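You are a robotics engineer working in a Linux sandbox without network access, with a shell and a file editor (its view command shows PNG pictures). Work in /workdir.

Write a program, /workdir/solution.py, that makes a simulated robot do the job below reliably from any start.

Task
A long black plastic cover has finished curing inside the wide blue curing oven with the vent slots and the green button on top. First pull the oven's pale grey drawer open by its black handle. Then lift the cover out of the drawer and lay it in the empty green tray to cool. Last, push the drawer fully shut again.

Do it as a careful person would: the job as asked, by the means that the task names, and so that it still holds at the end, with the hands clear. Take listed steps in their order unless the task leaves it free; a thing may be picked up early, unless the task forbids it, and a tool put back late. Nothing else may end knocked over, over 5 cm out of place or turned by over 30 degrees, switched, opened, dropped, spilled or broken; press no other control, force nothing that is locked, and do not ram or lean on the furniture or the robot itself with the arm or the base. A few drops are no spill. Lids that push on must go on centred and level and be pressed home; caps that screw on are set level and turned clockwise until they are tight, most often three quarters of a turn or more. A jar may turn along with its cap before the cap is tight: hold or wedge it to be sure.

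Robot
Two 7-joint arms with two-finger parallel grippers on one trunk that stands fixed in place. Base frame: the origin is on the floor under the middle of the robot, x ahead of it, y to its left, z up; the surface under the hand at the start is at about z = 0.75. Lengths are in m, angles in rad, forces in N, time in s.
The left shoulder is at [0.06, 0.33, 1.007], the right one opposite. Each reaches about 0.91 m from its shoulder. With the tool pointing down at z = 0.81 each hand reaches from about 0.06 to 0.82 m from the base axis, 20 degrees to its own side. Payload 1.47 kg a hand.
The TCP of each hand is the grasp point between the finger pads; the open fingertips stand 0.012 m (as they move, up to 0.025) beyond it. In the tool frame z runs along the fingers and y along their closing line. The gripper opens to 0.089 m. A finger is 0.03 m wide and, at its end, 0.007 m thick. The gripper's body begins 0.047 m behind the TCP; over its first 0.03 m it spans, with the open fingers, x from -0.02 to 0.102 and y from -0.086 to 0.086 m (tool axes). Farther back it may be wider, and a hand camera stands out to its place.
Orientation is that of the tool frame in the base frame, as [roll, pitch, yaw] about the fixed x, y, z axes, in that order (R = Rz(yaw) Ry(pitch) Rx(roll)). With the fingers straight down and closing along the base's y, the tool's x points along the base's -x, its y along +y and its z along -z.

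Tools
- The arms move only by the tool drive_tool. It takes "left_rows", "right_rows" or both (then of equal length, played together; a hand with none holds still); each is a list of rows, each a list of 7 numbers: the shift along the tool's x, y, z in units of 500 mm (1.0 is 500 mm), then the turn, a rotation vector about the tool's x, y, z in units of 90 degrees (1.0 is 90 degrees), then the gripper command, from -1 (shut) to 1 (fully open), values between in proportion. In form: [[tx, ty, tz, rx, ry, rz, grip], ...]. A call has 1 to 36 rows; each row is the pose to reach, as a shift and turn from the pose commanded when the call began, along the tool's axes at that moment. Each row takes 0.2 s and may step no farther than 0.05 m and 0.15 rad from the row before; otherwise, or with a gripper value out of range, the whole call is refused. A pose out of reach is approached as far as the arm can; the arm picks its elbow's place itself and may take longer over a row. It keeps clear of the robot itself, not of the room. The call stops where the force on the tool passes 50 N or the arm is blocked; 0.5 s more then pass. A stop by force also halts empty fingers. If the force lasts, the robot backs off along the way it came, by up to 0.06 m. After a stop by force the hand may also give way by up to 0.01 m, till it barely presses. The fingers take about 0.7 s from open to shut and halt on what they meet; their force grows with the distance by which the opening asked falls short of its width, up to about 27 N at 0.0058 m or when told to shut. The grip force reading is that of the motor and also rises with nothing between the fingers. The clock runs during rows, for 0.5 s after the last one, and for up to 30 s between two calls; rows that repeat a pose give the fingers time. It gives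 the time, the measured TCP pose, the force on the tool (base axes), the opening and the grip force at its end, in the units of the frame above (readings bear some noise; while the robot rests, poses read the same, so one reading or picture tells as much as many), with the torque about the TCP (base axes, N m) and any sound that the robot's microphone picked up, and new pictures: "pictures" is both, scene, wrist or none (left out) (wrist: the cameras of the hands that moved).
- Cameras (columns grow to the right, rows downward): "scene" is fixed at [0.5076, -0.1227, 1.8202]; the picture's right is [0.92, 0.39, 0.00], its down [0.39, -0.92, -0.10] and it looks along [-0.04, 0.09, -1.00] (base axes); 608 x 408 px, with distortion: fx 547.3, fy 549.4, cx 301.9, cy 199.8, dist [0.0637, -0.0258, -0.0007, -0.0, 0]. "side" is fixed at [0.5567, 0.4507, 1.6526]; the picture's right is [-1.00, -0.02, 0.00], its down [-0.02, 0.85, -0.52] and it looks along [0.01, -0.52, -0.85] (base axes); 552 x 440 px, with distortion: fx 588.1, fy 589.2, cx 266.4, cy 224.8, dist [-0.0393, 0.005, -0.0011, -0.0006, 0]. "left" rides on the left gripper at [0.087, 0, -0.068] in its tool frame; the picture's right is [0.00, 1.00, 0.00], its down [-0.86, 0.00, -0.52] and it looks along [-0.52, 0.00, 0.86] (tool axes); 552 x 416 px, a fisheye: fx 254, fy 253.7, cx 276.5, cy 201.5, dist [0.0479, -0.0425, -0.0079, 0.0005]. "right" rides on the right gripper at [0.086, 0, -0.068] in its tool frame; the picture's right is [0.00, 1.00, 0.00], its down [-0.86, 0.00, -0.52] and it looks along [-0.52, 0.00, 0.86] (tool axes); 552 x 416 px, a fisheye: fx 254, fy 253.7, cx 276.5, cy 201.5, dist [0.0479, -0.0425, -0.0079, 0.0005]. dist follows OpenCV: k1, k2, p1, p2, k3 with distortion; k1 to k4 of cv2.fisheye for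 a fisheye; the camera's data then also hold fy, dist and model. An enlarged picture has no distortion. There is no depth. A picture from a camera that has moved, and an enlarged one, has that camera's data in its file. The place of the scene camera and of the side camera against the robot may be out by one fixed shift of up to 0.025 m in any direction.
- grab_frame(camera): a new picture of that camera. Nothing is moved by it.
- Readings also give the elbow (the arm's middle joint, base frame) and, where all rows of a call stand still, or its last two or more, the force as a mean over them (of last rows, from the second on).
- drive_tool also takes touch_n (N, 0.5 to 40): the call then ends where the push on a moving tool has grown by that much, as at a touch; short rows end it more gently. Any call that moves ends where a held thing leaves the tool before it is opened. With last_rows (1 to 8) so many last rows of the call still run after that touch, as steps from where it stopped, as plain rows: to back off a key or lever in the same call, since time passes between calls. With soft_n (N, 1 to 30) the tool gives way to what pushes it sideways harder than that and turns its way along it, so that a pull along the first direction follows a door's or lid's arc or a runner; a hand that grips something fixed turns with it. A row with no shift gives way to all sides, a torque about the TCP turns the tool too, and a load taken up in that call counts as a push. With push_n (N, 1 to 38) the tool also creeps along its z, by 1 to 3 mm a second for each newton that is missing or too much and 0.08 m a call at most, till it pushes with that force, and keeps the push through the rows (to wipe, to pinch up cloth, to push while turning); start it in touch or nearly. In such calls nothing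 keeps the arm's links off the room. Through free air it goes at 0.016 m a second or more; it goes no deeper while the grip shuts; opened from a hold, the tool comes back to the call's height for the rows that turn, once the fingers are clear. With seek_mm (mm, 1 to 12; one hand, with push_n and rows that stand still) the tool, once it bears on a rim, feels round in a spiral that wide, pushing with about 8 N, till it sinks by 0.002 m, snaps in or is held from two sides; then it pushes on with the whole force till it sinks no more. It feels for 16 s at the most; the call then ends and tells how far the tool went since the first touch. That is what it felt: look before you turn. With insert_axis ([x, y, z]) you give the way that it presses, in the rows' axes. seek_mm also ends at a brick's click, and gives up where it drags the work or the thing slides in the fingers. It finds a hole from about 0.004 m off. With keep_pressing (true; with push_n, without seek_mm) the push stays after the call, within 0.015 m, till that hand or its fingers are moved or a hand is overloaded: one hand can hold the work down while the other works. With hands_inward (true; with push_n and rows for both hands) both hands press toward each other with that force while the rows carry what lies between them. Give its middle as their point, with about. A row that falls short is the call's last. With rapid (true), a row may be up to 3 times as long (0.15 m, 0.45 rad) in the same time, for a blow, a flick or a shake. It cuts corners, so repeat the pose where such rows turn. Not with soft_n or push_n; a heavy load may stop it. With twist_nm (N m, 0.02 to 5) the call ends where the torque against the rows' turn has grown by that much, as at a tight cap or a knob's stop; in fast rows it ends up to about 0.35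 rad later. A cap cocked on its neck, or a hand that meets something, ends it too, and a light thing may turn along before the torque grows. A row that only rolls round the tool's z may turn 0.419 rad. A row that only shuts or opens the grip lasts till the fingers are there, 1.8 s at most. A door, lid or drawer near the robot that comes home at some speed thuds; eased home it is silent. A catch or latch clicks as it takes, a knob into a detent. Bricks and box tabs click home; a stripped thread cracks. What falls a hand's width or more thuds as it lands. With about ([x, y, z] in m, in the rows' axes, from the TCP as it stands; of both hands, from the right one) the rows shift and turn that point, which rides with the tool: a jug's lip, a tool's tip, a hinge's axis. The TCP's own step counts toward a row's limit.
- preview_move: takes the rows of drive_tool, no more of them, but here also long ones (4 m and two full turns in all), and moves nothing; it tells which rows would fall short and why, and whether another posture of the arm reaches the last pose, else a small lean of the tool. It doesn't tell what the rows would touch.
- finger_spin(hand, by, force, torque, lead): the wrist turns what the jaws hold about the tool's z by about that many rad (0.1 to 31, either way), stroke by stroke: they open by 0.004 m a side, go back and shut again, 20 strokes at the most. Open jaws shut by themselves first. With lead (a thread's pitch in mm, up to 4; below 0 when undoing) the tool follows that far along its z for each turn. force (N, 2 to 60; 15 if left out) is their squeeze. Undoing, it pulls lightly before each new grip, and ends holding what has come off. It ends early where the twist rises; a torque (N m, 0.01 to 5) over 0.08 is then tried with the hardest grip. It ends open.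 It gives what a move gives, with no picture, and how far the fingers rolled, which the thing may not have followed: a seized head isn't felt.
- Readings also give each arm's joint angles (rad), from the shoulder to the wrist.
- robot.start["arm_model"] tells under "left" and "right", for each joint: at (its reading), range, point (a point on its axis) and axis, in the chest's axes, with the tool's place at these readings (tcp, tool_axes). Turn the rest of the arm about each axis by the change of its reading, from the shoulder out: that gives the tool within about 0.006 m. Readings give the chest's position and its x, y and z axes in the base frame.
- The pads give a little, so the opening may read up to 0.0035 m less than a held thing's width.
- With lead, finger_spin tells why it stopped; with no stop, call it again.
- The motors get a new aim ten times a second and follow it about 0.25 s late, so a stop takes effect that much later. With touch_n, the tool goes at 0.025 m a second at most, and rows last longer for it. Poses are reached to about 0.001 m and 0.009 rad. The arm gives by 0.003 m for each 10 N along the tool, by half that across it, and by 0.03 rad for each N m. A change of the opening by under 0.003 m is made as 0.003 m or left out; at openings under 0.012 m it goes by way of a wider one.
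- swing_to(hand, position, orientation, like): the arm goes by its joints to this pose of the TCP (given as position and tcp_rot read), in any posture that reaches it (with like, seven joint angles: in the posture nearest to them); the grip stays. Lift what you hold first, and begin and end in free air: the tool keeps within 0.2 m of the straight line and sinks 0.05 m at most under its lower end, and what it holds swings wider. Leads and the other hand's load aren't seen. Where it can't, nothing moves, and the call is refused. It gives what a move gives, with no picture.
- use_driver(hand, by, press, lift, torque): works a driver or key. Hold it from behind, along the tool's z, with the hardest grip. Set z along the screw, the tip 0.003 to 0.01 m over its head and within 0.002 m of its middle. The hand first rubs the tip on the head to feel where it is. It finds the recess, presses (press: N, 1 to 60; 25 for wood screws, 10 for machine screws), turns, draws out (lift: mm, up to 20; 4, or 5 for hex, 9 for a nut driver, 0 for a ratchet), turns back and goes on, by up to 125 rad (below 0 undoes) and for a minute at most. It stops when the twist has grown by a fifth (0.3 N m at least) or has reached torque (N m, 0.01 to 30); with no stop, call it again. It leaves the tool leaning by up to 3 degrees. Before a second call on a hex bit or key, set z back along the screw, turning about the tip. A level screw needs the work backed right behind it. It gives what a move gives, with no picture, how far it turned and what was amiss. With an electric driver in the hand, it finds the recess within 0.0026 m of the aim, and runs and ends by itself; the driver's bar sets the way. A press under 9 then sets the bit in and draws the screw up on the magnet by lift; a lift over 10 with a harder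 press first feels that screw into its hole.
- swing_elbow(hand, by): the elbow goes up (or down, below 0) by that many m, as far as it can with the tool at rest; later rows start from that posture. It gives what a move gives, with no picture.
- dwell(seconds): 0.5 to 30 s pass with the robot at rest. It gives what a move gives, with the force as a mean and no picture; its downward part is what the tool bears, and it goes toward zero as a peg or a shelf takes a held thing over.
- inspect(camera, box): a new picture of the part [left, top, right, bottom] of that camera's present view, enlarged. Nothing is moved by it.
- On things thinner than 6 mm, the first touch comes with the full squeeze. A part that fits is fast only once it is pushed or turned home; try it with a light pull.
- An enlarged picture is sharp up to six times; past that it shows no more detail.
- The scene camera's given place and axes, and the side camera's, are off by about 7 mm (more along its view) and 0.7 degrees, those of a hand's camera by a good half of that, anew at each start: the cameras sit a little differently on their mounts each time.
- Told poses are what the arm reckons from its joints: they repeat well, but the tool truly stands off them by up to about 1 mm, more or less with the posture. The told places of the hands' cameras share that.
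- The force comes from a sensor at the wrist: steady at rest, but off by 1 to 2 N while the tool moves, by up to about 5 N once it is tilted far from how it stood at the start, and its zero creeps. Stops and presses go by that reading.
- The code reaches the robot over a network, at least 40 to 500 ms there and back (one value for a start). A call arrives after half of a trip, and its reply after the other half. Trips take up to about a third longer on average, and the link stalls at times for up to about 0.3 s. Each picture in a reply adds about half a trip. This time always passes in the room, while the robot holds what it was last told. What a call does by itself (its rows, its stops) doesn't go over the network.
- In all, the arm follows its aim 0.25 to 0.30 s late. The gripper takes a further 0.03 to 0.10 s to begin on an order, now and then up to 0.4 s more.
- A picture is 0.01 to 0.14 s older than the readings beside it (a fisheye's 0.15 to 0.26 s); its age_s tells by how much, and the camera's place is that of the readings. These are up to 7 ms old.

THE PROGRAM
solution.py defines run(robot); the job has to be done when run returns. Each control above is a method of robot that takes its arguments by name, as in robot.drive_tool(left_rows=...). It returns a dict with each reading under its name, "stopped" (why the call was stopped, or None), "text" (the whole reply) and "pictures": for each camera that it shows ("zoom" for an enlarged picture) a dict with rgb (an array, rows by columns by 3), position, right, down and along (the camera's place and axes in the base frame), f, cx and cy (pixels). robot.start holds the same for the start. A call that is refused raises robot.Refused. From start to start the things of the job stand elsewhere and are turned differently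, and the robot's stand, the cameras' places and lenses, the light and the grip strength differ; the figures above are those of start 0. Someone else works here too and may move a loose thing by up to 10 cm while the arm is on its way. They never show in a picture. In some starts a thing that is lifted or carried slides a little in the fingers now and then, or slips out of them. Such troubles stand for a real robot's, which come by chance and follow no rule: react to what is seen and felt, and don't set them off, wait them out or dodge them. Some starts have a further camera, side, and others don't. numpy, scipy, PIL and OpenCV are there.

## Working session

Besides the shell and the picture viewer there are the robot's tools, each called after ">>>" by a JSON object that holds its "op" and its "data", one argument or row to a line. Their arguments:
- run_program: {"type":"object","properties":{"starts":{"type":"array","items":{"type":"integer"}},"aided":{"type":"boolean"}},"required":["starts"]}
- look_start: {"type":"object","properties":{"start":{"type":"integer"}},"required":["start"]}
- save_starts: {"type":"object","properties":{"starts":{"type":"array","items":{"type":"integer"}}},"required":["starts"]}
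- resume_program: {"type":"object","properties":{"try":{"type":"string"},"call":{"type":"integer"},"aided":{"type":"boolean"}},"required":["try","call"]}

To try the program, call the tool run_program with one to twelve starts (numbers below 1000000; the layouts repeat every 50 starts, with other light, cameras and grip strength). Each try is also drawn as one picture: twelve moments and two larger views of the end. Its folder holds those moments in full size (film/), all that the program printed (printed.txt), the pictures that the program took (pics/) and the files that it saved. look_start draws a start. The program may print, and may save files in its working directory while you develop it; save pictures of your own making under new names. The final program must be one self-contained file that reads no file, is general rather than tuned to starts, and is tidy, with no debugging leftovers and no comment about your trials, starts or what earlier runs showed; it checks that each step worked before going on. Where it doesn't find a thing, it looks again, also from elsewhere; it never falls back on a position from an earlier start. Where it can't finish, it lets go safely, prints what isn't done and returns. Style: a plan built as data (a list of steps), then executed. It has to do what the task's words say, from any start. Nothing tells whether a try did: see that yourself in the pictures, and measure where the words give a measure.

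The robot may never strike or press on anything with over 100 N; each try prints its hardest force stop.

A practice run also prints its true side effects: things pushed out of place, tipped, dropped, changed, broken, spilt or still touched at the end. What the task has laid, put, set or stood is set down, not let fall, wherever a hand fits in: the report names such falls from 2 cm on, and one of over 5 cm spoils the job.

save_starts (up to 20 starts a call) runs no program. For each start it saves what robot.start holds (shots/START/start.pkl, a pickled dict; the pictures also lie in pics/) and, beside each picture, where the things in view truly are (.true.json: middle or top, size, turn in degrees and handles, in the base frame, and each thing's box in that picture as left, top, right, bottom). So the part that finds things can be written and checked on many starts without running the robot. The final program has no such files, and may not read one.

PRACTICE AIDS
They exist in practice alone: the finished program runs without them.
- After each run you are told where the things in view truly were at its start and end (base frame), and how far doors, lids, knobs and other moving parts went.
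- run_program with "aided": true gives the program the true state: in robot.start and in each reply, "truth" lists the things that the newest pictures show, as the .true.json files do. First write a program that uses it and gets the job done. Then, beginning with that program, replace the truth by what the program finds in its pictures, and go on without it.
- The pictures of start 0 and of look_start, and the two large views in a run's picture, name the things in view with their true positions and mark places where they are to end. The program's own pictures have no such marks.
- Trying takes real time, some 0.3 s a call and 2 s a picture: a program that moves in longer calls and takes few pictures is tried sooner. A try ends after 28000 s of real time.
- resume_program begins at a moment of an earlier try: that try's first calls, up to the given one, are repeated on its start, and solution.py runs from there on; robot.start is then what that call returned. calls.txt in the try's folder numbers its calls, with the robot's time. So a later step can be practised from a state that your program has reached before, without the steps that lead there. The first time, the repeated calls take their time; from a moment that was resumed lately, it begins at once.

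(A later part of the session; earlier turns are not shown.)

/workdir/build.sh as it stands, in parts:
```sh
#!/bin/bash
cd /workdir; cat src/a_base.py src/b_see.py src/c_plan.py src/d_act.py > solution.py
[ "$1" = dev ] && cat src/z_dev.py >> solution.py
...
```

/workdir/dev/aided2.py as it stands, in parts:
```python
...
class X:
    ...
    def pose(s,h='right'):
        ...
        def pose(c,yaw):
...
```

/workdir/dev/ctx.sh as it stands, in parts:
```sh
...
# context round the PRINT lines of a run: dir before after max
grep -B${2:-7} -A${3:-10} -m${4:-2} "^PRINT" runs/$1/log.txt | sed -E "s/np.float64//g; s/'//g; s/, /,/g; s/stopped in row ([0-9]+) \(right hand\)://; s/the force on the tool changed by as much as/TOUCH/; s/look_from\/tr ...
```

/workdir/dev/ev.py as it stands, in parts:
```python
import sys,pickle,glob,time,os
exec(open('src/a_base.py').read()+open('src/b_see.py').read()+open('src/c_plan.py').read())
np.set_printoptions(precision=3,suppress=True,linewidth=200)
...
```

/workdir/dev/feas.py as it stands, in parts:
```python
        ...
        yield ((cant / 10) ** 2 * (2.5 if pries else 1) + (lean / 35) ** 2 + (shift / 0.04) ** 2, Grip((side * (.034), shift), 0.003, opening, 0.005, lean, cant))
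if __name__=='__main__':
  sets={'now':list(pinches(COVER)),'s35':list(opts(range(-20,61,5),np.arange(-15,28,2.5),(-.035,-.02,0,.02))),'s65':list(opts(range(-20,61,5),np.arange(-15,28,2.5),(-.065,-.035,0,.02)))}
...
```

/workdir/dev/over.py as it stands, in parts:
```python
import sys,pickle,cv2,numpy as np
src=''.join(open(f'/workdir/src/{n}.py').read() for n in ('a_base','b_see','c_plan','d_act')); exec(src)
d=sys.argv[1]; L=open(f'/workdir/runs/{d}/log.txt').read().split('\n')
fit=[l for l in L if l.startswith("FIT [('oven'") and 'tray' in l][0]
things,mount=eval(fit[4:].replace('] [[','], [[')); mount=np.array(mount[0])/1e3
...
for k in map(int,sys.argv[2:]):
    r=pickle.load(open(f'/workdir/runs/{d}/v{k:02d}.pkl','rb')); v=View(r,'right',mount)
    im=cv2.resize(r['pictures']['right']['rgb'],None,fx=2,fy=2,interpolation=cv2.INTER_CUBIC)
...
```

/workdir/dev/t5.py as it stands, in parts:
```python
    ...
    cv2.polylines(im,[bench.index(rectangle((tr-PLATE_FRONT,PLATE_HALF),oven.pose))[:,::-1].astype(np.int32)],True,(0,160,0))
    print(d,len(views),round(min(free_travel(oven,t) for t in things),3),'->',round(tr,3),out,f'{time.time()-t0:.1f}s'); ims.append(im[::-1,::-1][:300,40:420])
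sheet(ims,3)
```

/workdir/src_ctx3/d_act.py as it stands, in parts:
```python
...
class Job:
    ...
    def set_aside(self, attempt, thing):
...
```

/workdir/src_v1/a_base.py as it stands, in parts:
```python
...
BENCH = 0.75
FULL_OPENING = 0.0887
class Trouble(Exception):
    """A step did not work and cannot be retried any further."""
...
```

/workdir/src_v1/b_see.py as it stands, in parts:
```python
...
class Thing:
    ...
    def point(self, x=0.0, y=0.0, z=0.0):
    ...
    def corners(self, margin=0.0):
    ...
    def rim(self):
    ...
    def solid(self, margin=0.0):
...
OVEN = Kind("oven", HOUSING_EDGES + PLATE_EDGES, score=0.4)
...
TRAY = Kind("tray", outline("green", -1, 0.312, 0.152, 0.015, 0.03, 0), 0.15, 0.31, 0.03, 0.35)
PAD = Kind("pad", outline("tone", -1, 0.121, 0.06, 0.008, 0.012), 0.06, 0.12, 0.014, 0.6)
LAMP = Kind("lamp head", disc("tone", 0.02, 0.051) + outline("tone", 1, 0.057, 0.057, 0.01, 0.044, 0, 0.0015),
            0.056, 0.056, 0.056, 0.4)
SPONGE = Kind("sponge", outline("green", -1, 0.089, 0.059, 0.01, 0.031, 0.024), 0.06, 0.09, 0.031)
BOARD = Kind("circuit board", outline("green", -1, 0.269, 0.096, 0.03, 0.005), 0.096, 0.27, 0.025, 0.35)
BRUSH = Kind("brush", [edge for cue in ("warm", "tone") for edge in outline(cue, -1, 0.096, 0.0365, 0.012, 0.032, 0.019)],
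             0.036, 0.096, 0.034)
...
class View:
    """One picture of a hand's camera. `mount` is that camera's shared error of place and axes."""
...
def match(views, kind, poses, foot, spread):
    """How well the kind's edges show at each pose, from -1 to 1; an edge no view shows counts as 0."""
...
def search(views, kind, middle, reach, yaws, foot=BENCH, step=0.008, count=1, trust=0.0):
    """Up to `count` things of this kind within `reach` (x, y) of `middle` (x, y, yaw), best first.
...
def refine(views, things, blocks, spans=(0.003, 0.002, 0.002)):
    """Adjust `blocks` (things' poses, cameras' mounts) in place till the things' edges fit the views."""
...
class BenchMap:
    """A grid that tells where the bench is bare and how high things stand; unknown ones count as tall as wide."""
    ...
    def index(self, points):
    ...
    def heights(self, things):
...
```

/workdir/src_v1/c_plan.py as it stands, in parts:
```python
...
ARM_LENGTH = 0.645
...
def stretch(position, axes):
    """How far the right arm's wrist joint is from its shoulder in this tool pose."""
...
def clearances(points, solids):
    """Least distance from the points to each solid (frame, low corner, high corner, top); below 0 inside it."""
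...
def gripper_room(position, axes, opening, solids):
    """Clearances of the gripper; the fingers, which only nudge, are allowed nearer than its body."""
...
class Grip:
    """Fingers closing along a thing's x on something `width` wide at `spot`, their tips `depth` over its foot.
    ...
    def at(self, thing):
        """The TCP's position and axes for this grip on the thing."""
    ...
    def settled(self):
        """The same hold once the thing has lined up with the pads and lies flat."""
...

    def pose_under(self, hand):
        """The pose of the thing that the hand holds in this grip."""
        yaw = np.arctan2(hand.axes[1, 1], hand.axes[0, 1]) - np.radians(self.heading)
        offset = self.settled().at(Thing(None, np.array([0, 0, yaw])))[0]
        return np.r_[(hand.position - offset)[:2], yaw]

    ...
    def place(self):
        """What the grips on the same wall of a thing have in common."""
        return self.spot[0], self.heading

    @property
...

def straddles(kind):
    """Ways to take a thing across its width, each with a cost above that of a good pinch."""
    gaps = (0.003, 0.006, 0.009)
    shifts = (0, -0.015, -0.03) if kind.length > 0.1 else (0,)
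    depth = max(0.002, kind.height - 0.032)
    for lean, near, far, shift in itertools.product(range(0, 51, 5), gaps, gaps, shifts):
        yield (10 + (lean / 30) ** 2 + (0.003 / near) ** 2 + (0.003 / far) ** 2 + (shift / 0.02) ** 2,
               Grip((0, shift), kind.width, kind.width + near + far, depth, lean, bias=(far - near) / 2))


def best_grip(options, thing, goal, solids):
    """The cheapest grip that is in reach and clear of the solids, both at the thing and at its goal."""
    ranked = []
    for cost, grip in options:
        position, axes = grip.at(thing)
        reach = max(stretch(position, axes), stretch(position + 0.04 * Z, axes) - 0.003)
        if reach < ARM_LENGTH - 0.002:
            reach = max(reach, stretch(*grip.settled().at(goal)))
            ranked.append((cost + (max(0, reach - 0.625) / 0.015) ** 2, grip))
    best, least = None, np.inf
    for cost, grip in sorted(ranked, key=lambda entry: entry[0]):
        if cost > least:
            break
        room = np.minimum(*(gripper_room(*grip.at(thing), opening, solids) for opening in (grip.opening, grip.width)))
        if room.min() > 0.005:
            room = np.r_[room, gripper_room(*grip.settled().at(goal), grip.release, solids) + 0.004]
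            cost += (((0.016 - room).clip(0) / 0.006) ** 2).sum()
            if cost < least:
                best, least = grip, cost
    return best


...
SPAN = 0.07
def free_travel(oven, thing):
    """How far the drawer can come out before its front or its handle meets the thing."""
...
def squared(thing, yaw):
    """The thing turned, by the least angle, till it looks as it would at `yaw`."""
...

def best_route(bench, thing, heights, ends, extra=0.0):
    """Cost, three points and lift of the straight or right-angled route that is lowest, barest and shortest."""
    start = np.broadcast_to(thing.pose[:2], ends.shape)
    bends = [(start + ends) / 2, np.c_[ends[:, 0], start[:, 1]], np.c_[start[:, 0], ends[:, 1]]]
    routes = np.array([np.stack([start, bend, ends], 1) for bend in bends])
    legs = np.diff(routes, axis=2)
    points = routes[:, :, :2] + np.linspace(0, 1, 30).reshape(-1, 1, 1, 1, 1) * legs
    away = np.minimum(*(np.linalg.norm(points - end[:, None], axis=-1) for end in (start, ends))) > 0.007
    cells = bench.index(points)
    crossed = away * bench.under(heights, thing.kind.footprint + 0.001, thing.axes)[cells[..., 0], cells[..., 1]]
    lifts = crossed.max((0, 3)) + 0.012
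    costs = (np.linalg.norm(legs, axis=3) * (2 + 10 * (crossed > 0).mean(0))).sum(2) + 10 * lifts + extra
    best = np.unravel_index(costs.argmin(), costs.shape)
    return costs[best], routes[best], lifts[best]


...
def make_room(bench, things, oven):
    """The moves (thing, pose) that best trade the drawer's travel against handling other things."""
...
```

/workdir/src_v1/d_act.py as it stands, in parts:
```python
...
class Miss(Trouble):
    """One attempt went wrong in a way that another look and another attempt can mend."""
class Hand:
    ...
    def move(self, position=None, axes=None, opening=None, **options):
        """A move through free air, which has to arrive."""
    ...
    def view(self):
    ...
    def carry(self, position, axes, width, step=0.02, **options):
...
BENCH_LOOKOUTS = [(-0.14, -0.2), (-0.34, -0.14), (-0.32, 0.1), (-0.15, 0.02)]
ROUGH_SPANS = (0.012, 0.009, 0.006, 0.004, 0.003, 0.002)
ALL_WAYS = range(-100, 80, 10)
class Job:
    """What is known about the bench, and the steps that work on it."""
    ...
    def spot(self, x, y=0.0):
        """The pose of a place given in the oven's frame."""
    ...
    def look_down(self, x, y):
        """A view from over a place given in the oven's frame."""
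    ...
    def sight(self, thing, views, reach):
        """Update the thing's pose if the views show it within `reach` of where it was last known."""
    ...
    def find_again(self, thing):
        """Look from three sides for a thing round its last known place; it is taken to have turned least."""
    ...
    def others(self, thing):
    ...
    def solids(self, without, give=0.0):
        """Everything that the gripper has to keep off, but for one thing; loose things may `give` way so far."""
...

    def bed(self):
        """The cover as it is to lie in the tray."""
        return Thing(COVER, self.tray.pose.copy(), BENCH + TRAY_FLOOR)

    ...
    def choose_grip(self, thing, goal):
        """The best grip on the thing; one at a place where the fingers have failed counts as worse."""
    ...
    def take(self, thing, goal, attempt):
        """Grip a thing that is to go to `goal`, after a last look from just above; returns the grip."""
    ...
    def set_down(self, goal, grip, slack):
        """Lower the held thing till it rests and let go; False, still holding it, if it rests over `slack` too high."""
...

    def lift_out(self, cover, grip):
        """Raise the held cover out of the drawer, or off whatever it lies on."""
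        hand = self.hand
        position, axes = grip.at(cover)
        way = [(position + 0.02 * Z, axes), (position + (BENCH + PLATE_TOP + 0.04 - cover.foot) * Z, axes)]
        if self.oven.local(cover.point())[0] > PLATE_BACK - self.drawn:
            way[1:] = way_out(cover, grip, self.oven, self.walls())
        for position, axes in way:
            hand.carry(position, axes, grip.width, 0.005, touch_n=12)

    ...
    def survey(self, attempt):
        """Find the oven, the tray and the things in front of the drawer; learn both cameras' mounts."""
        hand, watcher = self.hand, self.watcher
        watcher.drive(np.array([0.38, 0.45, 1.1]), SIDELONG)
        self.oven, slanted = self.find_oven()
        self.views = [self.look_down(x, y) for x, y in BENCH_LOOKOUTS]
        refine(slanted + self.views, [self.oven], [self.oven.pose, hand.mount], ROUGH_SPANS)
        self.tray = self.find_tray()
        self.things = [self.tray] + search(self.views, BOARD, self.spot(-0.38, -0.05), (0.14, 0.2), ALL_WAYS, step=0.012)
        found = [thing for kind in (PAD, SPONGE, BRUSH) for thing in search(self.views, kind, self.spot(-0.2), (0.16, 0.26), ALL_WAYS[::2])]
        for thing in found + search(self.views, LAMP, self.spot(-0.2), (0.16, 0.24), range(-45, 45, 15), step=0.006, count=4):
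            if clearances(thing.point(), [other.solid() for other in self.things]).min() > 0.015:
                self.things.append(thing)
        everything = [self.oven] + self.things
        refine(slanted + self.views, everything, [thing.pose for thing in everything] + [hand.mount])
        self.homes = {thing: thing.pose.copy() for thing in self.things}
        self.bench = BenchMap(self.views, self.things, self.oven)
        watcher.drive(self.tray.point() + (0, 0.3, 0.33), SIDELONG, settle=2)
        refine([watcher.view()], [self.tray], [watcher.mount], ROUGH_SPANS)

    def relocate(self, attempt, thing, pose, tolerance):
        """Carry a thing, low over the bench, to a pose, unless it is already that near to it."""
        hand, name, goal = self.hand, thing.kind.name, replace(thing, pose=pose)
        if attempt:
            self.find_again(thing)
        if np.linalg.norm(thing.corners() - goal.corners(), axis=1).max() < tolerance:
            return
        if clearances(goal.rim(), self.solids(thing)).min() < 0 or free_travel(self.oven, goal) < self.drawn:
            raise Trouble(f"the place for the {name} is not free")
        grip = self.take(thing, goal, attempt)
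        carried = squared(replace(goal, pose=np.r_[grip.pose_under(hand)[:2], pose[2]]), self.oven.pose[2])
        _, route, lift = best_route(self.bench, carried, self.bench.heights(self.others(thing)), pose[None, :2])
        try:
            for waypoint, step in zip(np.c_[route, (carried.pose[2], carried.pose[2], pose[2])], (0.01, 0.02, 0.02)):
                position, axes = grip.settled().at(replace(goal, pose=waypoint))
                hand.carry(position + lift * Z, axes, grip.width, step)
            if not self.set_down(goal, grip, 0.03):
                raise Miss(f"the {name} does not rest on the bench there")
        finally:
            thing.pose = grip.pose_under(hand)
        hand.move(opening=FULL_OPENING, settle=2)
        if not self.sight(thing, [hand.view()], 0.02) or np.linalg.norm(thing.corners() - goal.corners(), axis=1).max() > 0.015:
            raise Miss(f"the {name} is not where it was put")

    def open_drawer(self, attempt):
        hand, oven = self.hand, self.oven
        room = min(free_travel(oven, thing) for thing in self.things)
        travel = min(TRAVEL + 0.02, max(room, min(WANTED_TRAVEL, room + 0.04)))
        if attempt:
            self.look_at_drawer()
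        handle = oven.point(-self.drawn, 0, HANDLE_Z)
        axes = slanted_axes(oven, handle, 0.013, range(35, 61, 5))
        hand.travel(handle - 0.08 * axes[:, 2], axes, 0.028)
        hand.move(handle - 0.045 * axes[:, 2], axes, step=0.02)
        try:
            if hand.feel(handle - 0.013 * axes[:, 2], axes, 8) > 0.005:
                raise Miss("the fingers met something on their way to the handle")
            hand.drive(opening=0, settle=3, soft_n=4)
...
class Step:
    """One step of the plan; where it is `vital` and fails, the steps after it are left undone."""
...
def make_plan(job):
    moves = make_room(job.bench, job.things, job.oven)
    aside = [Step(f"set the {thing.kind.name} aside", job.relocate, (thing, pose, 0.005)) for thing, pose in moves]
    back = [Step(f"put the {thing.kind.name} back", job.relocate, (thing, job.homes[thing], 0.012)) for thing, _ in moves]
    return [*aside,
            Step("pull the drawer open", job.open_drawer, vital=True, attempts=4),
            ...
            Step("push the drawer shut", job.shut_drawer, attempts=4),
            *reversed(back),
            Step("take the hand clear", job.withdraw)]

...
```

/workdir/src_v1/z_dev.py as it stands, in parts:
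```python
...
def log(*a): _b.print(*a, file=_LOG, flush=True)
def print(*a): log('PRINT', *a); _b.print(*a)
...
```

View /workdir/pics/m.png

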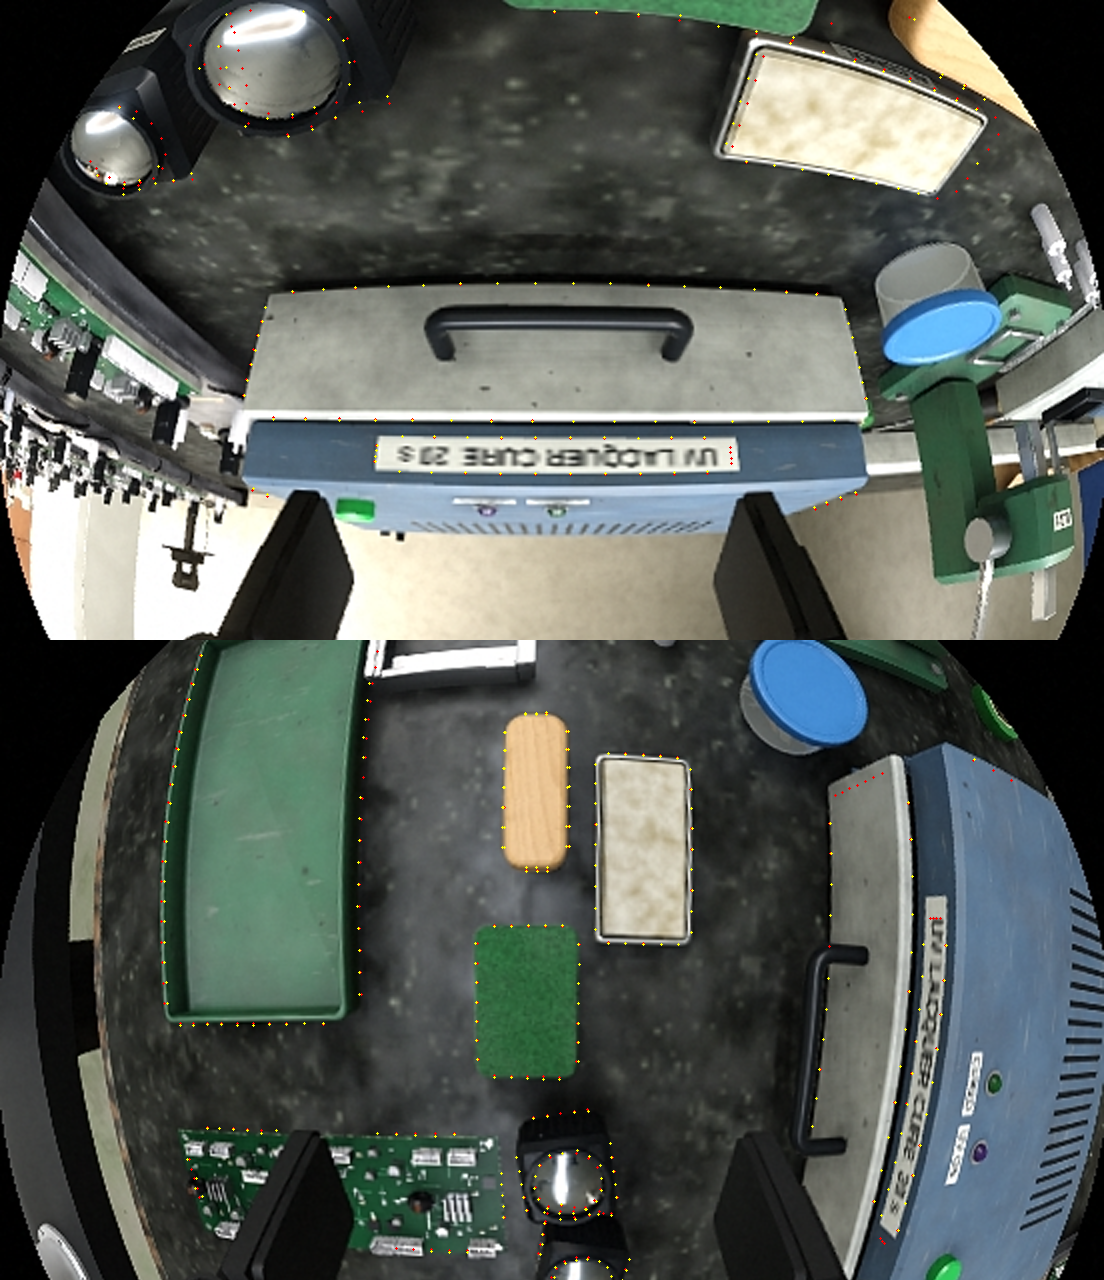

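```bash
cd /workdir && cat > dev/survey_eval.py <<'E'
import sys,pickle,cv2,numpy as np,glob,os
src=''.join(open(f'/workdir/src/{n}.py').read() for n in ('a_base','b_see','c_plan','d_act')); exec(src)
np.set_printoptions(precision=1,suppress=True,linewidth=200)
K={k.name:k for k in (OVEN,TRAY,PAD,LAMP,SPONGE,BOARD,BRUSH)}
def load(d):
    L=open(f'{d}/log.txt').read().split('\n')
    fit=[l for l in L if l.startswith("FIT [('oven'") and 'tray' in l]
    if not fit: return
    things,mount=eval(fit[0][4:].replace('] [[','], [[')); mount=np.array(mount[0])/1e3
    if any(e is None for n,p,e in things): return
    ids=[int(l.split()[1]) for l in L if l.startswith('VIEW') and 'survey' in l and l.endswith('right')]
    if len(ids)!=6: return
    truth=[np.array(p[:2])-np.array(e[:2])/1e3 for n,p,e in things]
    return [Thing(K[n],np.array(p)) for n,p,_ in things],mount,[pickle.load(open(f'{d}/v{k:02d}.pkl','rb')) for k in ids],truth
if __name__=='__main__':
  for d in sorted(glob.glob('runs/02[568]_*')+glob.glob('runs/030_*')):
    r=load(d)
    if not r: continue
    out=d[5:]
    for spans in ((), (0.006,0.004,0.003,0.002,0.002), ROUGH_SPANS, (0.016,0.012,0.012,0.009,0.009,0.006,0.004,0.003,0.002)):
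        things,mount,R,truth=[replace(t,pose=t.pose.copy()) for t in r[0]],r[1].copy(),r[2],r[3]
        views=[View(x,'right',mount) for x in R]
        if spans: refine(views,things,[t.pose for t in things]+[mount],spans)
        e=np.array([t.pose[:2]-p for t,p in zip(things,truth)])*1e3
        out+=f' | {e[0][0]:5.1f} {e[0][1]:5.1f} m{np.median(np.hypot(*e[1:].T)):4.1f} x{np.hypot(*e[1:].T).max():4.1f}'
    print(out,mount*1e3,flush=True)
E
time python3 dev/survey_eval.py
```

```text
025_start102 |   1.4  -1.4 m 0.8 x 3.0 |   1.4  -1.3 m 0.8 x 3.0 |   1.4  -1.4 m 0.9 x 4.5 |   1.4  -1.3 m 0.9 x 5.8 [-2.5  3.6  4.4  5.8 -5.8 -0.5]
025_start109 |   0.2  -1.7 m 1.9 x 3.7 |   0.2  -1.7 m 1.7 x 3.6 |   0.2  -1.7 m 1.7 x 3.6 |   0.2  -1.7 m 1.5 x 5.9 [ 4.   2.  -1.4  9.6 -8.1 -4.9]
025_start59 |   1.4  -1.2 m 1.5 x 2.5 |   1.4  -1.2 m 1.5 x 2.3 |   1.4  -1.2 m 1.6 x 2.5 |   1.4  -1.2 m 1.6 x 2.9 [  1.2  -1.    0.8 -10.6  -3.3  -7.4]
025_start62 |   0.7   0.9 m 0.5 x 3.9 |   0.6   0.9 m 0.4 x 3.8 |   0.6   0.8 m 0.4 x 3.9 |   0.6   0.8 m 0.4 x 3.9 [-1.9  1.3 -0.4 -3.  -2.4  7.3]
025_start75 |   1.3   0.1 m 1.5 x 2.0 |   1.2   0.2 m 1.3 x 1.9 |   1.2   0.2 m 1.3 x 1.9 |   1.2   0.2 m 1.3 x 1.9 [ 0.7  0.8  1.9  1.9  0.8 -8.5]
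025_start78 |   0.7  -0.8 m 0.8 x 3.7 |   0.7  -0.8 m 0.7 x 3.6 |   0.7  -0.8 m 0.7 x 3.6 |   0.7  -0.8 m 0.7 x 3.6 [  3.9   2.    0.6 -11.2   5.9  -4.7]
026_start101 |   1.2  -1.1 m 0.9 x 1.4 |   1.2  -1.1 m 1.0 x 1.5 |   1.3  -1.1 m 1.0 x 5.1 |   1.3  -1.1 m 1.0 x 4.8 [ 3.3 -0.4 12.5 -3.5  2.9  0. ]
026_start105 |   0.5   0.5 m 1.0 x 4.6 |   0.5   0.5 m 1.0 x 4.6 |   0.5   0.5 m 1.0 x 3.9 |   0.5   0.4 m 0.8 x 1.6 [ 0.2 -0.   0.5 -0.3 -7.9 -8. ]
026_start106 |   0.8   0.9 m 1.1 x 1.9 |   0.7   1.0 m 1.1 x 1.7 |   0.9   0.9 m 1.0 x 3.0 |   0.9   0.8 m 1.0 x 6.7 [ 3.8  1.1 -6.9  4.  -4.3  1.3]
026_start114 |   0.4  -1.0 m 0.9 x 1.4 |   0.3  -1.1 m 0.9 x 1.3 |   0.4  -1.1 m 0.9 x 1.3 |   0.4  -1.1 m 0.9 x 1.3 [ 1.  -0.3 -5.4  2.1  4.8  5.8]
026_start117 |   2.0   0.3 m 0.9 x 2.2 |   2.0   0.3 m 0.9 x 2.2 |   2.0   0.2 m 1.2 x 6.5 |   2.0   0.3 m 1.2 x 6.5 [-0.9 -2.4  3.6  4.2 -9.   0.7]
026_start118 |  -0.2  -0.2 m 0.7 x 3.3 |  -0.1  -0.2 m 0.6 x 3.3 |  -0.1  -0.1 m 0.8 x 1.8 |  -0.1  -0.1 m 0.7 x 1.9 [-2.1 -1.2  2.1 -2.5  6.2 -9.7]
026_start121 |  -0.1  -0.2 m 1.4 x 4.8 |  -0.1  -0.2 m 1.5 x 5.1 |  -0.1  -0.1 m 1.6 x 7.1 |  -0.1  -0.1 m 1.6 x 6.5 [ 0.4 -0.8  2.6 -0.7 -5.1  5.1]
026_start122 |   2.5  -0.4 m 1.4 x 2.5 |   2.4  -0.6 m 1.2 x 2.4 |   2.4  -0.6 m 1.2 x 2.3 |   2.4  -0.7 m 1.1 x 2.3 [-0.4 -5.2  6.  -4.6  4.5  3.2]
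026_start123 |   2.1  -1.5 m 1.9 x 2.2 |   2.1  -1.6 m 1.8 x 2.1 |   2.1  -1.5 m 1.8 x 5.4 |   2.1  -1.5 m 1.8 x 5.5 [-0.   3.  -1.2  0.8  2.6 -2. ]
026_start124 |  -0.2   0.1 m 0.9 x 1.1 |  -0.3   0.1 m 0.9 x 1.1 |  -0.3   0.1 m 0.9 x 1.1 |  -0.3   0.1 m 0.9 x 1.1 [-0.   3.   5.9 -3.2  3.3  1. ]
026_start126 |   1.4  -0.5 m 0.8 x 1.1 |   1.4  -0.5 m 0.8 x 1.1 |   1.4  -0.6 m 0.9 x 4.5 |   1.4  -0.6 m 0.9 x 4.6 [  2.1  -3.9  -4.5  -8.8 -14.4  -1.3]
026_start129 |   0.3   0.2 m 0.8 x 5.2 |   0.3   0.2 m 0.8 x 5.3 |   0.3   0.2 m 0.7 x 1.1 |   0.4   0.3 m 0.8 x 6.9 [ 0.3  3.2 -3.3  2.8 -4.3 -8.4]
028_start114 |   0.3  -0.9 m 0.9 x 1.6 |   0.2  -0.9 m 0.9 x 1.2 |   0.3  -0.8 m 0.9 x 1.2 |   0.3  -0.8 m 0.9 x 1.3 [ 1.2 -0.5 -5.4  1.7  4.7  5.7]
028_start153 |  -0.5   1.4 m 1.2 x 4.6 |  -0.6   1.5 m 1.2 x 3.4 |  -0.6   1.4 m 1.2 x 3.4 |  -0.6   1.5 m 1.2 x 8.2 [-2.7 -2.8 -0.8  1.1 -5.1  5.6]
028_start160 |   0.4  -0.3 m 0.5 x 2.4 |   0.5  -0.3 m 0.7 x 2.2 |   0.5  -0.3 m 0.6 x 2.1 |   0.5  -0.3 m 0.7 x 2.2 [  1.4  -5.3  -2.9  -6.    1.2 -10.1]
028_start163 |   1.0  -0.2 m 1.1 x 4.0 |   0.9  -0.2 m 1.0 x 4.3 |   0.9  -0.1 m 1.0 x 4.4 |   0.9  -0.2 m 1.0 x 4.4 [ 2.6  1.4 -4.8 -2.1  3.7 -1.1]
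028_start166 |  -0.1  -0.4 m 0.9 x 3.9 |  -0.2  -0.4 m 0.9 x 4.3 |  -0.2  -0.4 m 0.9 x 5.0 |  -0.2  -0.4 m 0.9 x 4.7 [ 6.1  0.3 -3.   2.2  1.7  6.4]
028_start177 |   1.7  -0.8 m 1.2 x 1.5 |   1.7  -0.8 m 1.2 x 1.6 |   1.7  -0.8 m 1.2 x 1.6 |   1.8  -0.8 m 1.2 x 6.3 [ 2.6  1.9  4.3 -0.5 -4.9  2.8]
030_start35 |  -2.8  -7.2 m 5.8 x 7.7 |   0.3  -2.1 m 1.5 x 4.6 |   1.6   0.5 m 1.3 x 3.3 |   1.6   0.5 m 1.3 x 4.2 [ 7.4  0.6  1.5 -5.8  1.4  1.1]
real	1m27.593s
user	2m17.623s
sys	0m0.096s
```

```bash
cd /workdir && ls shots | tr '\n' ' '; echo; cat dev/pads.py | head -30; ls dev; ls shots/0 shots/0/pics | head -20
```

```text
0 1 10 11 12 13 14 15 16 17 18 19 2 20 21 22 23 24 25 26 27 28 29 3 4 5 6 7 8 9 
import re,sys,glob
for d in sys.argv[1:]:
    L=open(d+'/log.txt').read().split('\n'); out=[]
    for i,l in enumerate(L):
        if l.startswith('ROUTE pad'):
            g=[x for x in L[:i] if x.startswith('GRIP')][-1]
            lean=re.search(r'lean=([-\d.]+)',g).group(1); sp=re.search(r'spot=\(0, ([-\d.]+)',g).group(1)
            z=re.search(r'\[[\d.]+, [-\d.]+, ([\d.]+)\]',L[i-1]).group(1)
            res='ok'
            for x in L[i+1:i+9]:
                if x.startswith('PRINT'): res='SLIP'; break
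                if x.startswith(('VIEW','GRIP')): break
            out.append(f'lean {lean} s {sp} z {z} {res}')
    if out: print(d[5:],' | '.join(out))
a.png
aided1.py
aided2.py
b.png
b_see_old.py
cal.py
cam.py
ctx.sh
drop.py
ev.py
explib.py
feas.py
feas2.py
final_v1.py
kin.py
lg.sh
log.py
m1.png
m2.png
m3.png
meas.py
meas2.py
meas3.py
mont.py
ortho.py
over.py
pads.py
plan.py
q.py
survey_eval.py
t1.py
t10.py
t2.py
t3.py
t4.py
t5.py
t6.py
t7.py
t8.py
t9.py
table.py
table2.py
tmp.py
tmp2.py
shots/0:
pics
start.pkl

shots/0/pics:
000_left.json
000_left.png
000_left.true.json
000_right.json
000_right.png
000_right.true.json
000_scene.json
000_scene.png
000_scene.true.json
000_side.json
000_side.png
000_side.true.json
```

```bash
cd /workdir && cat > dev/lay.py <<'E'
import sys,pickle,cv2,numpy as np,glob,os,re
src=''.join(open(f'/workdir/src/{n}.py').read() for n in ('a_base','b_see','c_plan','d_act')); exec(src)
K={k.name:k for k in (OVEN,TRAY,PAD,LAMP,SPONGE,BOARD,BRUSH)}
def layouts():
    out={}
    for d in sorted(glob.glob('/workdir/runs/0[123]*_start*')):
        if not os.path.exists(d+'/log.txt'): continue
        L=open(f'{d}/log.txt').read().replace('np.float64','').split('\n')
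        fit=[l for l in L if l.startswith("FIT [('oven'") and 'tray' in l]
        if not fit: continue
        try: things,mount=eval(fit[0][4:].replace('] [[','], [['))
        except Exception as e: continue
        ids=[int(l.split()[1]) for l in L if l.startswith('VIEW') and 'survey' in l and l.endswith('right')]
        if len(ids)!=6 or not os.path.exists(f'{d}/v05.pkl'): continue
        out[int(d.split('start')[1])%50]=(d,[Thing(K[n],np.array(p)) for n,p,_ in things],np.array(mount[0])/1e3)
    return dict(sorted(out.items()))
if __name__=='__main__':
  for k,(d,T,m) in layouts().items():
    o=T[0]; s=f'{k:2d} H {o.pose[0]:.3f} {o.pose[1]:6.3f} '
    for t in T[3:]:
        r=min(stretch(*g.at(t)) for c,g in straddles(t.kind))
        ft=free_travel(o,t)
        if ft<0.165: s+=f' {t.kind.name[:3]}({t.pose[0]:.2f},{t.pose[1]:.2f}) f{ft:.3f} r{r:.3f}'+'*'*int(r>0.635)
    print(s)
E
python3 dev/lay.py
```

```text
 0 H 0.803 -0.122 
 1 H 0.804 -0.021  pad(0.70,0.10) f0.108 r0.598 lam(0.66,-0.18) f0.140 r0.493 lam(0.65,-0.10) f0.116 r0.539
 2 H 0.804 -0.071 
 3 H 0.802 -0.019 
 4 H 0.803 -0.070 
 5 H 0.753 -0.019  pad(0.63,0.10) f0.122 r0.538 lam(0.60,-0.17) f0.155 r0.430 lam(0.59,-0.10) f0.130 r0.475
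 6 H 0.804 -0.119  pad(0.70,0.00) f0.102 r0.577 lam(0.67,-0.27) f0.135 r0.511 lam(0.66,-0.20) f0.110 r0.532
 7 H 0.753 -0.020 
 8 H 0.803 -0.021 
 9 H 0.754 -0.071 
10 H 0.753 -0.020 
11 H 0.754 -0.069 
12 H 0.854 -0.119 
13 H 0.754 -0.070 
14 H 0.803 -0.021  pad(0.66,0.10) f0.148 r0.560 lam(0.61,-0.10) f0.156 r0.500
15 H 0.755 -0.119 
16 H 0.803 -0.120 
17 H 0.805 -0.070  pad(0.68,0.05) f0.129 r0.564 lam(0.64,-0.22) f0.161 r0.476 lam(0.63,-0.15) f0.137 r0.513
18 H 0.803 -0.020  pad(0.67,0.10) f0.137 r0.570 lam(0.62,-0.10) f0.145 r0.508
19 H 0.803 -0.070 
20 H 0.804 -0.020 
21 H 0.753 -0.020  pad(0.66,0.10) f0.095 r0.563 spo(0.59,0.01) f0.164 r0.477 lam(0.62,-0.18) f0.127 r0.453 lam(0.61,-0.10) f0.102 r0.501
22 H 0.856 -0.120  pad(0.74,-0.00) f0.120 r0.610 lam(0.70,-0.28) f0.154 r0.545 lam(0.69,-0.20) f0.129 r0.564
23 H 0.855 -0.121  pad(0.72,-0.00) f0.135 r0.595 lam(0.68,-0.20) f0.143 r0.549
24 H 0.803 -0.020  pad(0.65,0.10) f0.151 r0.557 lam(0.61,-0.10) f0.159 r0.495
25 H 0.804 -0.070  pad(0.69,0.05) f0.114 r0.578 lam(0.66,-0.23) f0.147 r0.496 lam(0.65,-0.15) f0.121 r0.526
26 H 0.804 -0.070  pad(0.71,0.05) f0.098 r0.592 lam(0.67,-0.23) f0.131 r0.508 lam(0.66,-0.15) f0.106 r0.542
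27 H 0.855 -0.021  pad(0.70,0.10) f0.156 r0.599 lam(0.65,-0.10) f0.165 r0.542
28 H 0.804 -0.021 
29 H 0.753 -0.070  pad(0.66,0.05) f0.095 r0.547 lam(0.62,-0.22) f0.128 r0.459 lam(0.61,-0.15) f0.103 r0.495
35 H 0.850 -0.027  pad(0.75,0.10) f0.097 r0.653* lam(0.72,-0.17) f0.130 r0.548 lam(0.71,-0.10) f0.104 r0.599<string>:61: RuntimeWarning: invalid value encountered in sqrt
```

```bash
cd /workdir && python3 - <<'E'
import re
p='src/c_plan.py'; s=open(p).read()
old=s[s.index('def straddles(kind):'):s.index('def best_grip(')]
new='''def straddles(kind):
    """Ways to take a thing across its width, each with a cost above that of a good pinch; askew ones reach farther."""
    gaps = (0.003, 0.006, 0.009)
    shifts = (0, -0.015, -0.03) if kind.length > 0.1 else (0,)
    depth = max(0.002, kind.height - 0.032)
    for lean, near, far, shift, askew in itertools.product(range(0, 51, 5), gaps, gaps, shifts, (0, 5, 10)):
        slope = np.tan(np.radians(askew))
        opening = kind.width + near + far + 0.03 * slope
        if opening < FULL_OPENING:
            yield (10 + (lean / 30) ** 2 + (0.003 / near) ** 2 + (0.003 / far) ** 2 + (shift / 0.02) ** 2 + 1.5 * askew,
                   Grip((-shift * slope, shift), kind.width, opening, depth, lean, bias=(far - near) / 2, heading=-askew))


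'''
s=s.replace(old,new)
s=s.replace('''        return self.spot[0], self.heading
''','''        return round(self.spot[0], 1 + (self.width < 0.01)), round(self.heading / 90)
''')
s=s.replace('''            reach = max(reach, stretch(*grip.settled().at(goal)))
            ranked.append((cost + (max(0, reach - 0.625) / 0.015) ** 2, grip))''','''            reach = max(reach, stretch(*grip.settled().at(goal)))
            ranked.append((cost + (max(0, reach - 0.625) / 0.015) ** 2 + 30 * (reach > ARM_LENGTH), grip))''')
open(p,'w').write(s)
E
cat > dev/tmp.py <<'E'
import sys; sys.path.insert(0,'/workdir/dev')
from lay import *
import types,time
d,T,m=layouts()[35]
true={'oven':(0.853,-0.02,0),'tray':(0.502,0.15,0),'pad':(0.760,0.10,0),'sponge':(0.689,0.005,0),'brush':(0.694,0.13,0)}
for t in T:
    if t.kind.name in true: t.pose=np.array(true[t.kind.name],float)
    else: t.pose[:2]+=(0.004,-0.0035)
R=[pickle.load(open(f'{d}/v{k:02d}.pkl','rb')) for k in range(2,6)]
mount=np.array([7.4,0.6,1.5,-5.8,1.4,1.1])/1e3
views=[View(r,'right',mount) for r in R]
job=Job(types.SimpleNamespace(start=R[0])); job.oven=T[0]; job.tray=T[1]; job.things=T[1:]
job.bench=BenchMap(views,job.things,job.oven)
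moves=make_room(job.bench,job.things,job.oven)
homes={t:t.pose.copy() for t in job.things}
for t,p in moves+[(t,homes[t]) for t,_ in moves[::-1]]:
    t0=time.time()
    try: g=job.choose_grip(t,replace(t,pose=p))
    except Trouble as e: print(t.kind.name,e); continue
    print(t.kind.name,t.pose.round(3),p.round(3),g,round(stretch(*g.at(t)),3),round(stretch(*g.settled().at(replace(t,pose=p))),3),gripper_room(*g.at(t),g.opening,job.solids(t)).min().round(4),f'{time.time()-t0:.1f}s')
    t.pose=p
E
python3 dev/tmp.py 2>&1 | sed 's/np.float64//g'
```

```text
brush [0.694 0.13  0.   ] [0.627 0.112 0.   ] Grip(spot=((0.0), 0), width=0.036, opening=(0.048), depth=0.0020000000000000018, lean=30, cant=0.0, bias=-0.0029999999999999996, heading=0) 0.642 0.578 0.0075 0.2s
pad [0.76 0.1  0.  ] [0.697 0.122 0.   ] Grip(spot=((0.0026449047106269744), -0.015), width=0.06, opening=(0.08028980942125395), depth=0.002, lean=45, cant=0.0, bias=-0.0014999999999999996, heading=-10) 0.642 0.595 0.0076 0.2s
lamp head [ 0.712 -0.101  0.168] [ 0.575 -0.048  0.   ] Grip(spot=((0.0), 0), width=0.056, opening=(0.071), depth=0.024, lean=10, cant=0.0, bias=0.0014999999999999996, heading=0) 0.613 0.495 0.0119 0.2s
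lamp head [ 0.722 -0.175 -0.182] [ 0.733 -0.232  0.   ] Grip(spot=((0.0), 0), width=0.056, opening=(0.074), depth=0.024, lean=5, cant=0.0, bias=0.0, heading=0) 0.598 0.603 0.0145 0.1s
lamp head [ 0.733 -0.232  0.   ] [ 0.722 -0.175 -0.182] Grip(spot=((0.0), 0), width=0.056, opening=(0.074), depth=0.024, lean=0, cant=0.0, bias=0.0, heading=0) 0.605 0.605 0.0449 0.0s
lamp head [ 0.575 -0.048  0.   ] [ 0.712 -0.101  0.168] Grip(spot=((0.0), 0), width=0.056, opening=(0.074), depth=0.024, lean=0, cant=0.0, bias=0.0, heading=0) 0.512 0.616 0.028 0.1s
pad [0.697 0.122 0.   ] [0.76 0.1  0.  ] Grip(spot=((0.0), -0.03), width=0.06, opening=(0.072), depth=0.002, lean=25, cant=0.0, bias=0.0029999999999999996, heading=0) 0.642 0.687 0.0061 1.7s
brush [0.627 0.112 0.   ] [0.694 0.13  0.   ] Grip(spot=((0.0), 0), width=0.036, opening=(0.054), depth=0.0020000000000000018, lean=30, cant=0.0, bias=0.0, heading=0) 0.578 0.645 0.0076 0.3s
```

```bash
cd /workdir && python3 - <<'E'
p='src/c_plan.py'; s=open(p).read()
s=s.replace('''        return round(self.spot[0], 1 + (self.width < 0.01)), round(self.heading / 90)
''','''        return round(self.spot[0] / 0.03), round(self.heading / 90)
''')
s=s.replace(''' + 30 * (reach > ARM_LENGTH), grip))''',''', grip))''')
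s=s.replace('''def best_route(''','''def apart(thing, other):
    """How far a thing's corners lie from those of the same thing at another pose."""
    return np.linalg.norm(thing.corners() - other.corners(), axis=1).max()


def poses_round(pose):
    """The pose, and then those within 4 cm and 12 degrees of it, the nearest first."""
    ticks = 0.003 * np.arange(-13, 14)
    offsets = np.array(list(itertools.product(ticks, ticks, np.radians((0, -4, -8, -12)))))
    sizes = np.hypot(np.hypot(*offsets.T[:2]), 0.05 * offsets[:, 2])
    return pose + offsets[sizes.argsort()[:(sizes < 0.04).sum()]]


def best_route(''')
open(p,'w').write(s)

p='src/d_act.py'; s=open(p).read()
old=s[s.index('        found = [thing for kind in (PAD, SPONGE, BRUSH)'):s.index('        self.homes = {thing: thing.pose.copy()')]
new='''        for kinds, yaws, step, count, spans in (((PAD, SPONGE, BRUSH), ALL_WAYS[::2], 0.008, 1, ROUGH_SPANS),
                                                ((LAMP,), range(-45, 45, 15), 0.006, 4, ROUGH_SPANS[-2:])):
            for kind in kinds:
                for thing in search(self.views, kind, self.spot(-0.2), (0.16, 0.26), yaws, step=step, count=count):
                    if clearances(thing.point(), [other.solid() for other in self.things]).min() > 0.015:
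                        self.things.append(thing)
            everything = [self.oven] + self.things
            refine(slanted + self.views, everything, [thing.pose for thing in everything] + [hand.mount], spans)
'''
s=s.replace(old,new)
old=s[s.index('    def relocate(self'):s.index('    def open_drawer(')]
new='''    def set_aside(self, attempt, thing, pose):
        goal = replace(thing, pose=pose)
        if attempt:
            self.find_again(thing)
        if apart(thing, goal) > 0.005 + 0.002 * attempt:
            if not self.is_free(thing, pose):
                raise Trouble(f"the place for the {thing.kind.name} is not free")
            self.carry_to(thing, self.take(thing, goal, attempt), goal)

    def review(self, attempt):
        """Look again at the loose things, which the drawer may have nudged."""
        views = [self.look_down(x, y) for x, y in BENCH_LOOKOUTS[::3]]
        for thing in self.things:
            if thing.kind.width < SPAN:
                self.sight(thing, views, 0.05)

    def put_back(self, attempt, thing):
        if attempt:
            self.find_again(thing)
        goal = self.near_home(thing)
        if apart(thing, goal) > 0.012 + 0.004 * attempt:
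            grip = self.take(thing, goal, attempt)
            self.carry_to(thing, grip, self.near_home(thing, grip))
            if apart(thing, goal) > 0.02 + 0.004 * attempt:
                raise Miss(f"the {thing.kind.name} needs another grip for the rest of the way")

'''
s=s.replace(old,new)
s=s.replace('''    def lift_out(self''','''    def carry_to(self, thing, grip, goal):
        """Carry the held thing, square to the oven and low over the bench, to its goal; set it down and look at it."""
        hand, name = self.hand, thing.kind.name
        square = squared(goal, self.oven.pose[2])
        yaw = (square if grip.reaches(square) else goal).pose[2]
        carried = replace(goal, pose=np.r_[grip.pose_under(hand)[:2], yaw])
        _, route, lift = best_route(self.bench, carried, self.bench.heights(self.others(thing)), goal.pose[None, :2])
        try:
            for waypoint, step in zip(np.c_[route, (yaw, yaw, goal.pose[2])], (0.01, 0.02, 0.02)):
                position, axes = grip.settled().at(replace(goal, pose=waypoint))
                hand.carry(position + lift * Z, axes, grip.width, step)
            if not self.set_down(goal, grip, 0.03):
                raise Miss(f"the {name} does not rest on the bench there")
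        finally:
            thing.pose = grip.pose_under(hand)
        hand.move(opening=FULL_OPENING, settle=2)
        if not self.sight(thing, [hand.view()], 0.02) or apart(thing, goal) > 0.015 + 0.001 * abs(grip.heading):
            raise Miss(f"the {name} is not where it was put")

    def lift_out(self''')
s=s.replace('''    def bed(self):''','''    def is_free(self, thing, pose):
        goal = replace(thing, pose=pose)
        return clearances(goal.rim(), self.solids(thing)).min() > 0 and free_travel(self.oven, goal) > self.drawn

    def near_home(self, thing, grip=None):
        """The thing at the free place nearest to where it first stood; with a grip, the nearest that this reaches."""
        for pose in poses_round(self.homes[thing]):
            goal = replace(thing, pose=pose)
            if (grip is None or grip.reaches(goal)) and self.is_free(thing, pose):
                return goal
        raise Trouble(f"the place for the {thing.kind.name} is not free")

    def bed(self):''')
old=s[s.index('    aside = [Step('):s.index('    return [*aside,')]
new='''    aside = [Step(f"set the {thing.kind.name} aside", job.set_aside, (thing, pose)) for thing, pose in moves]
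    back = [Step(f"put the {thing.kind.name} back", job.put_back, (thing,)) for thing, _ in reversed(moves)]
    review = [Step("look again at the things by the drawer", job.review, attempts=2)] if moves else []
'''
s=s.replace(old,new).replace('''            *reversed(back),
''','''            *review,
            *back,
''')
open(p,'w').write(s)

p='src/c_plan.py'; s=open(p).read()
s=s.replace('''    def pose_under(self, hand):''','''    def reaches(self, goal):
        """Whether the hand can set the held thing down there."""
        return stretch(*self.settled().at(goal)) < ARM_LENGTH - 0.002

    def pose_under(self, hand):''')
open(p,'w').write(s)
E
./build.sh dev
cat > dev/survey_replay.py <<'E'
import sys; sys.path.insert(0,'/workdir/dev')
from survey_eval import *
import types,time
class Stop(Exception): pass
for d in sorted(glob.glob('runs/02[568]_*')+glob.glob('runs/030_*'))[::-1]:
    r=load(d)
    if not r: continue
    T,_,R,truth=r
    job=Job(types.SimpleNamespace(start=R[0])); it=iter(R)
    job.hand.look_from=lambda *a: View(next(it),'right',job.hand.mount)
    n=[0]
    def drive(*a,**k):
        n[0]+=1
        if n[0]>1: raise Stop
    job.watcher.drive=drive; t0=time.time()
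    try: job.survey(0)
    except Stop: pass
    es=[min([(t.pose[:2]-p)*1e3 for u,p in zip(T,truth) if u.kind is t.kind],key=np.linalg.norm) for t in [job.oven]+job.things]
    print(d[5:],len(es),len(T),es[0],np.hypot(*np.array(es[1:]).T),f'{time.time()-t0:.0f}s',flush=True)
E
time python3 dev/survey_replay.py
```

```text
1265 solution.py
030_start35 8 8 [1.7 0.8] [3.5 0.9 0.8 1.5 0.7 1.5 1.4] 9s
028_start177 8 8 [ 1.7 -0.8] [0.5 1.5 1.2 1.6 1.2 0.4 0.6] 9s
028_start166 8 8 [-0.1 -0.4] [4.  0.3 1.  0.6 0.9 1.2 1.1] 10s
028_start163 8 8 [ 1.  -0.1] [4.5 1.3 0.5 1.5 1.1 0.5 9.7] 9s
028_start160 8 8 [ 0.4 -0.3] [2.1 1.3 0.4 0.8 0.6 0.2 0.3] 10s
028_start153 8 8 [-0.6  1.5] [3.3 1.3 1.1 1.1 1.3 0.9 2.2] 10s
028_start114 8 8 [ 0.3 -0.8] [1.1 0.7 1.2 0.9 1.2 0.2 0.5] 10s
026_start129 8 8 [0.4 0.3] [1.5 0.6 1.1 0.8 1.  0.3 0.6] 9s
026_start126 8 8 [ 1.4 -0.6] [4.6 0.9 0.6 0.8 0.6 1.2 0.9] 9s
026_start124 8 8 [-0.2  0.1] [0.9 0.7 1.  0.8 1.1 0.9 0.9] 9s
026_start123 8 8 [ 2.1 -1.5] [5.6 1.9 1.8 2.1 1.7 1.7 1.8] 10s
026_start122 8 8 [ 2.4 -0.6] [0.4 1.2 1.7 2.4 1.2 1.1 1.1] 9s
026_start121 8 8 [-0.1 -0.2] [7.3 1.5 1.7 0.5 1.6 1.2 1. ] 9s
026_start118 8 8 [-0.2 -0.1] [1.8 0.8 1.1 0.6 1.4 0.3 0.4] 10s
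026_start117 8 8 [2.  0.3] [6.6 1.3 0.6 2.1 0.5 0.9 0.9] 9s
026_start114 8 8 [ 0.4 -1. ] [1.  0.8 1.3 0.9 1.2 0.6 0.7] 10s
026_start106 8 8 [0.9 1. ] [2.7 0.6 1.1 2.  1.2 0.8 0.8] 9s
026_start105 8 8 [0.4 0.6] [3.7 1.3 0.7 1.7 0.6 1.1 0.8] 10s
026_start101 8 8 [ 1.2 -1.1] [5.3 1.  1.2 1.  1.4 0.8 0.7] 9s
025_start78 8 8 [ 0.7 -0.8] [3.7 0.3 1.2 0.7 1.5 0.8 0.9] 9s
025_start75 8 8 [1.3 0.1] [1.4 1.9 0.5 1.9 0.4 1.5 1.4] 9s
025_start62 8 8 [0.6 0.8] [4.2 0.4 0.6 0.3 0.3 0.3 7.1] 10s
025_start59 8 8 [ 1.4 -1.2] [2.  2.3 1.6 2.1 1.5 0.9 0.9] 9s
025_start109 8 8 [ 0.3 -1.7] [3.7 1.8 1.1 0.8 1.  1.9 2. ] 9s
025_start102 8 8 [ 1.4 -1.3] [3.7 0.2 0.8 0.5 1.3 0.9 0.9] 9s
real	3m56.580s
user	4m1.347s
sys	0m0.292s
```

```bash
cd /workdir && cat > dev/tmp2.py <<'E'
import sys; sys.path.insert(0,'/workdir/dev')
from survey_eval import *
import types,time
for d in ('runs/028_start163','runs/025_start62'):
    T,mount,R,truth=load(d)
    views=[View(x,'right',mount) for x in R]
    o=T[0]
    for reach in (0.24,0.26):
        F=search(views[2:],LAMP,np.r_[o.point(-0.2)[:2],o.pose[2]],(0.16,reach),range(-45,45,15),step=0.006,count=4)
        print(d,reach,[(min([(t.pose[:2]-p)*1e3 for u,p in zip(T,truth) if u.kind is LAMP],key=np.linalg.norm),round(np.degrees(t.pose[2]),1),round(np.mean([match(views[2:],LAMP,t.pose[None],BENCH,s)[0] for s in (.0015,.004)]),2)) for t in F])
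    print('truth',[(p.round(3).tolist(),round(np.degrees(u.pose[2]),1),round(np.mean([match(views[2:],LAMP,np.r_[p,u.pose[2]][None],BENCH,s)[0] for s in (.0015,.004)]),2)) for u,p in zip(T,truth) if u.kind is LAMP])
E
python3 dev/tmp2.py | sed 's/np.float64//g; s/array//g'
```

```text
runs/028_start163 0.24 [(([-0.5, -0.8]), (7.5), (0.62)), (([11.2,  3.7]), (-36.7), (0.47))]
runs/028_start163 0.26 [(([-0.5, -0.8]), (7.5), (0.62)), (([11.2,  3.7]), (-36.7), (0.47))]
truth [([0.53, -0.198], (7.9), (0.59)), ([0.54, -0.273], (-6.1), (0.42))]
runs/025_start62 0.24 [(([-0.8,  0.5]), (8.8), (0.64)), (([7.2, 5.3]), (11.6), (0.48))]
runs/025_start62 0.26 [(([-0.8,  0.5]), (8.8), (0.64)), (([7.2, 5.3]), (11.6), (0.48))]
truth [([0.63, -0.246], (8.6), (0.62)), ([0.64, -0.321], (-0.4), (0.33))]
```

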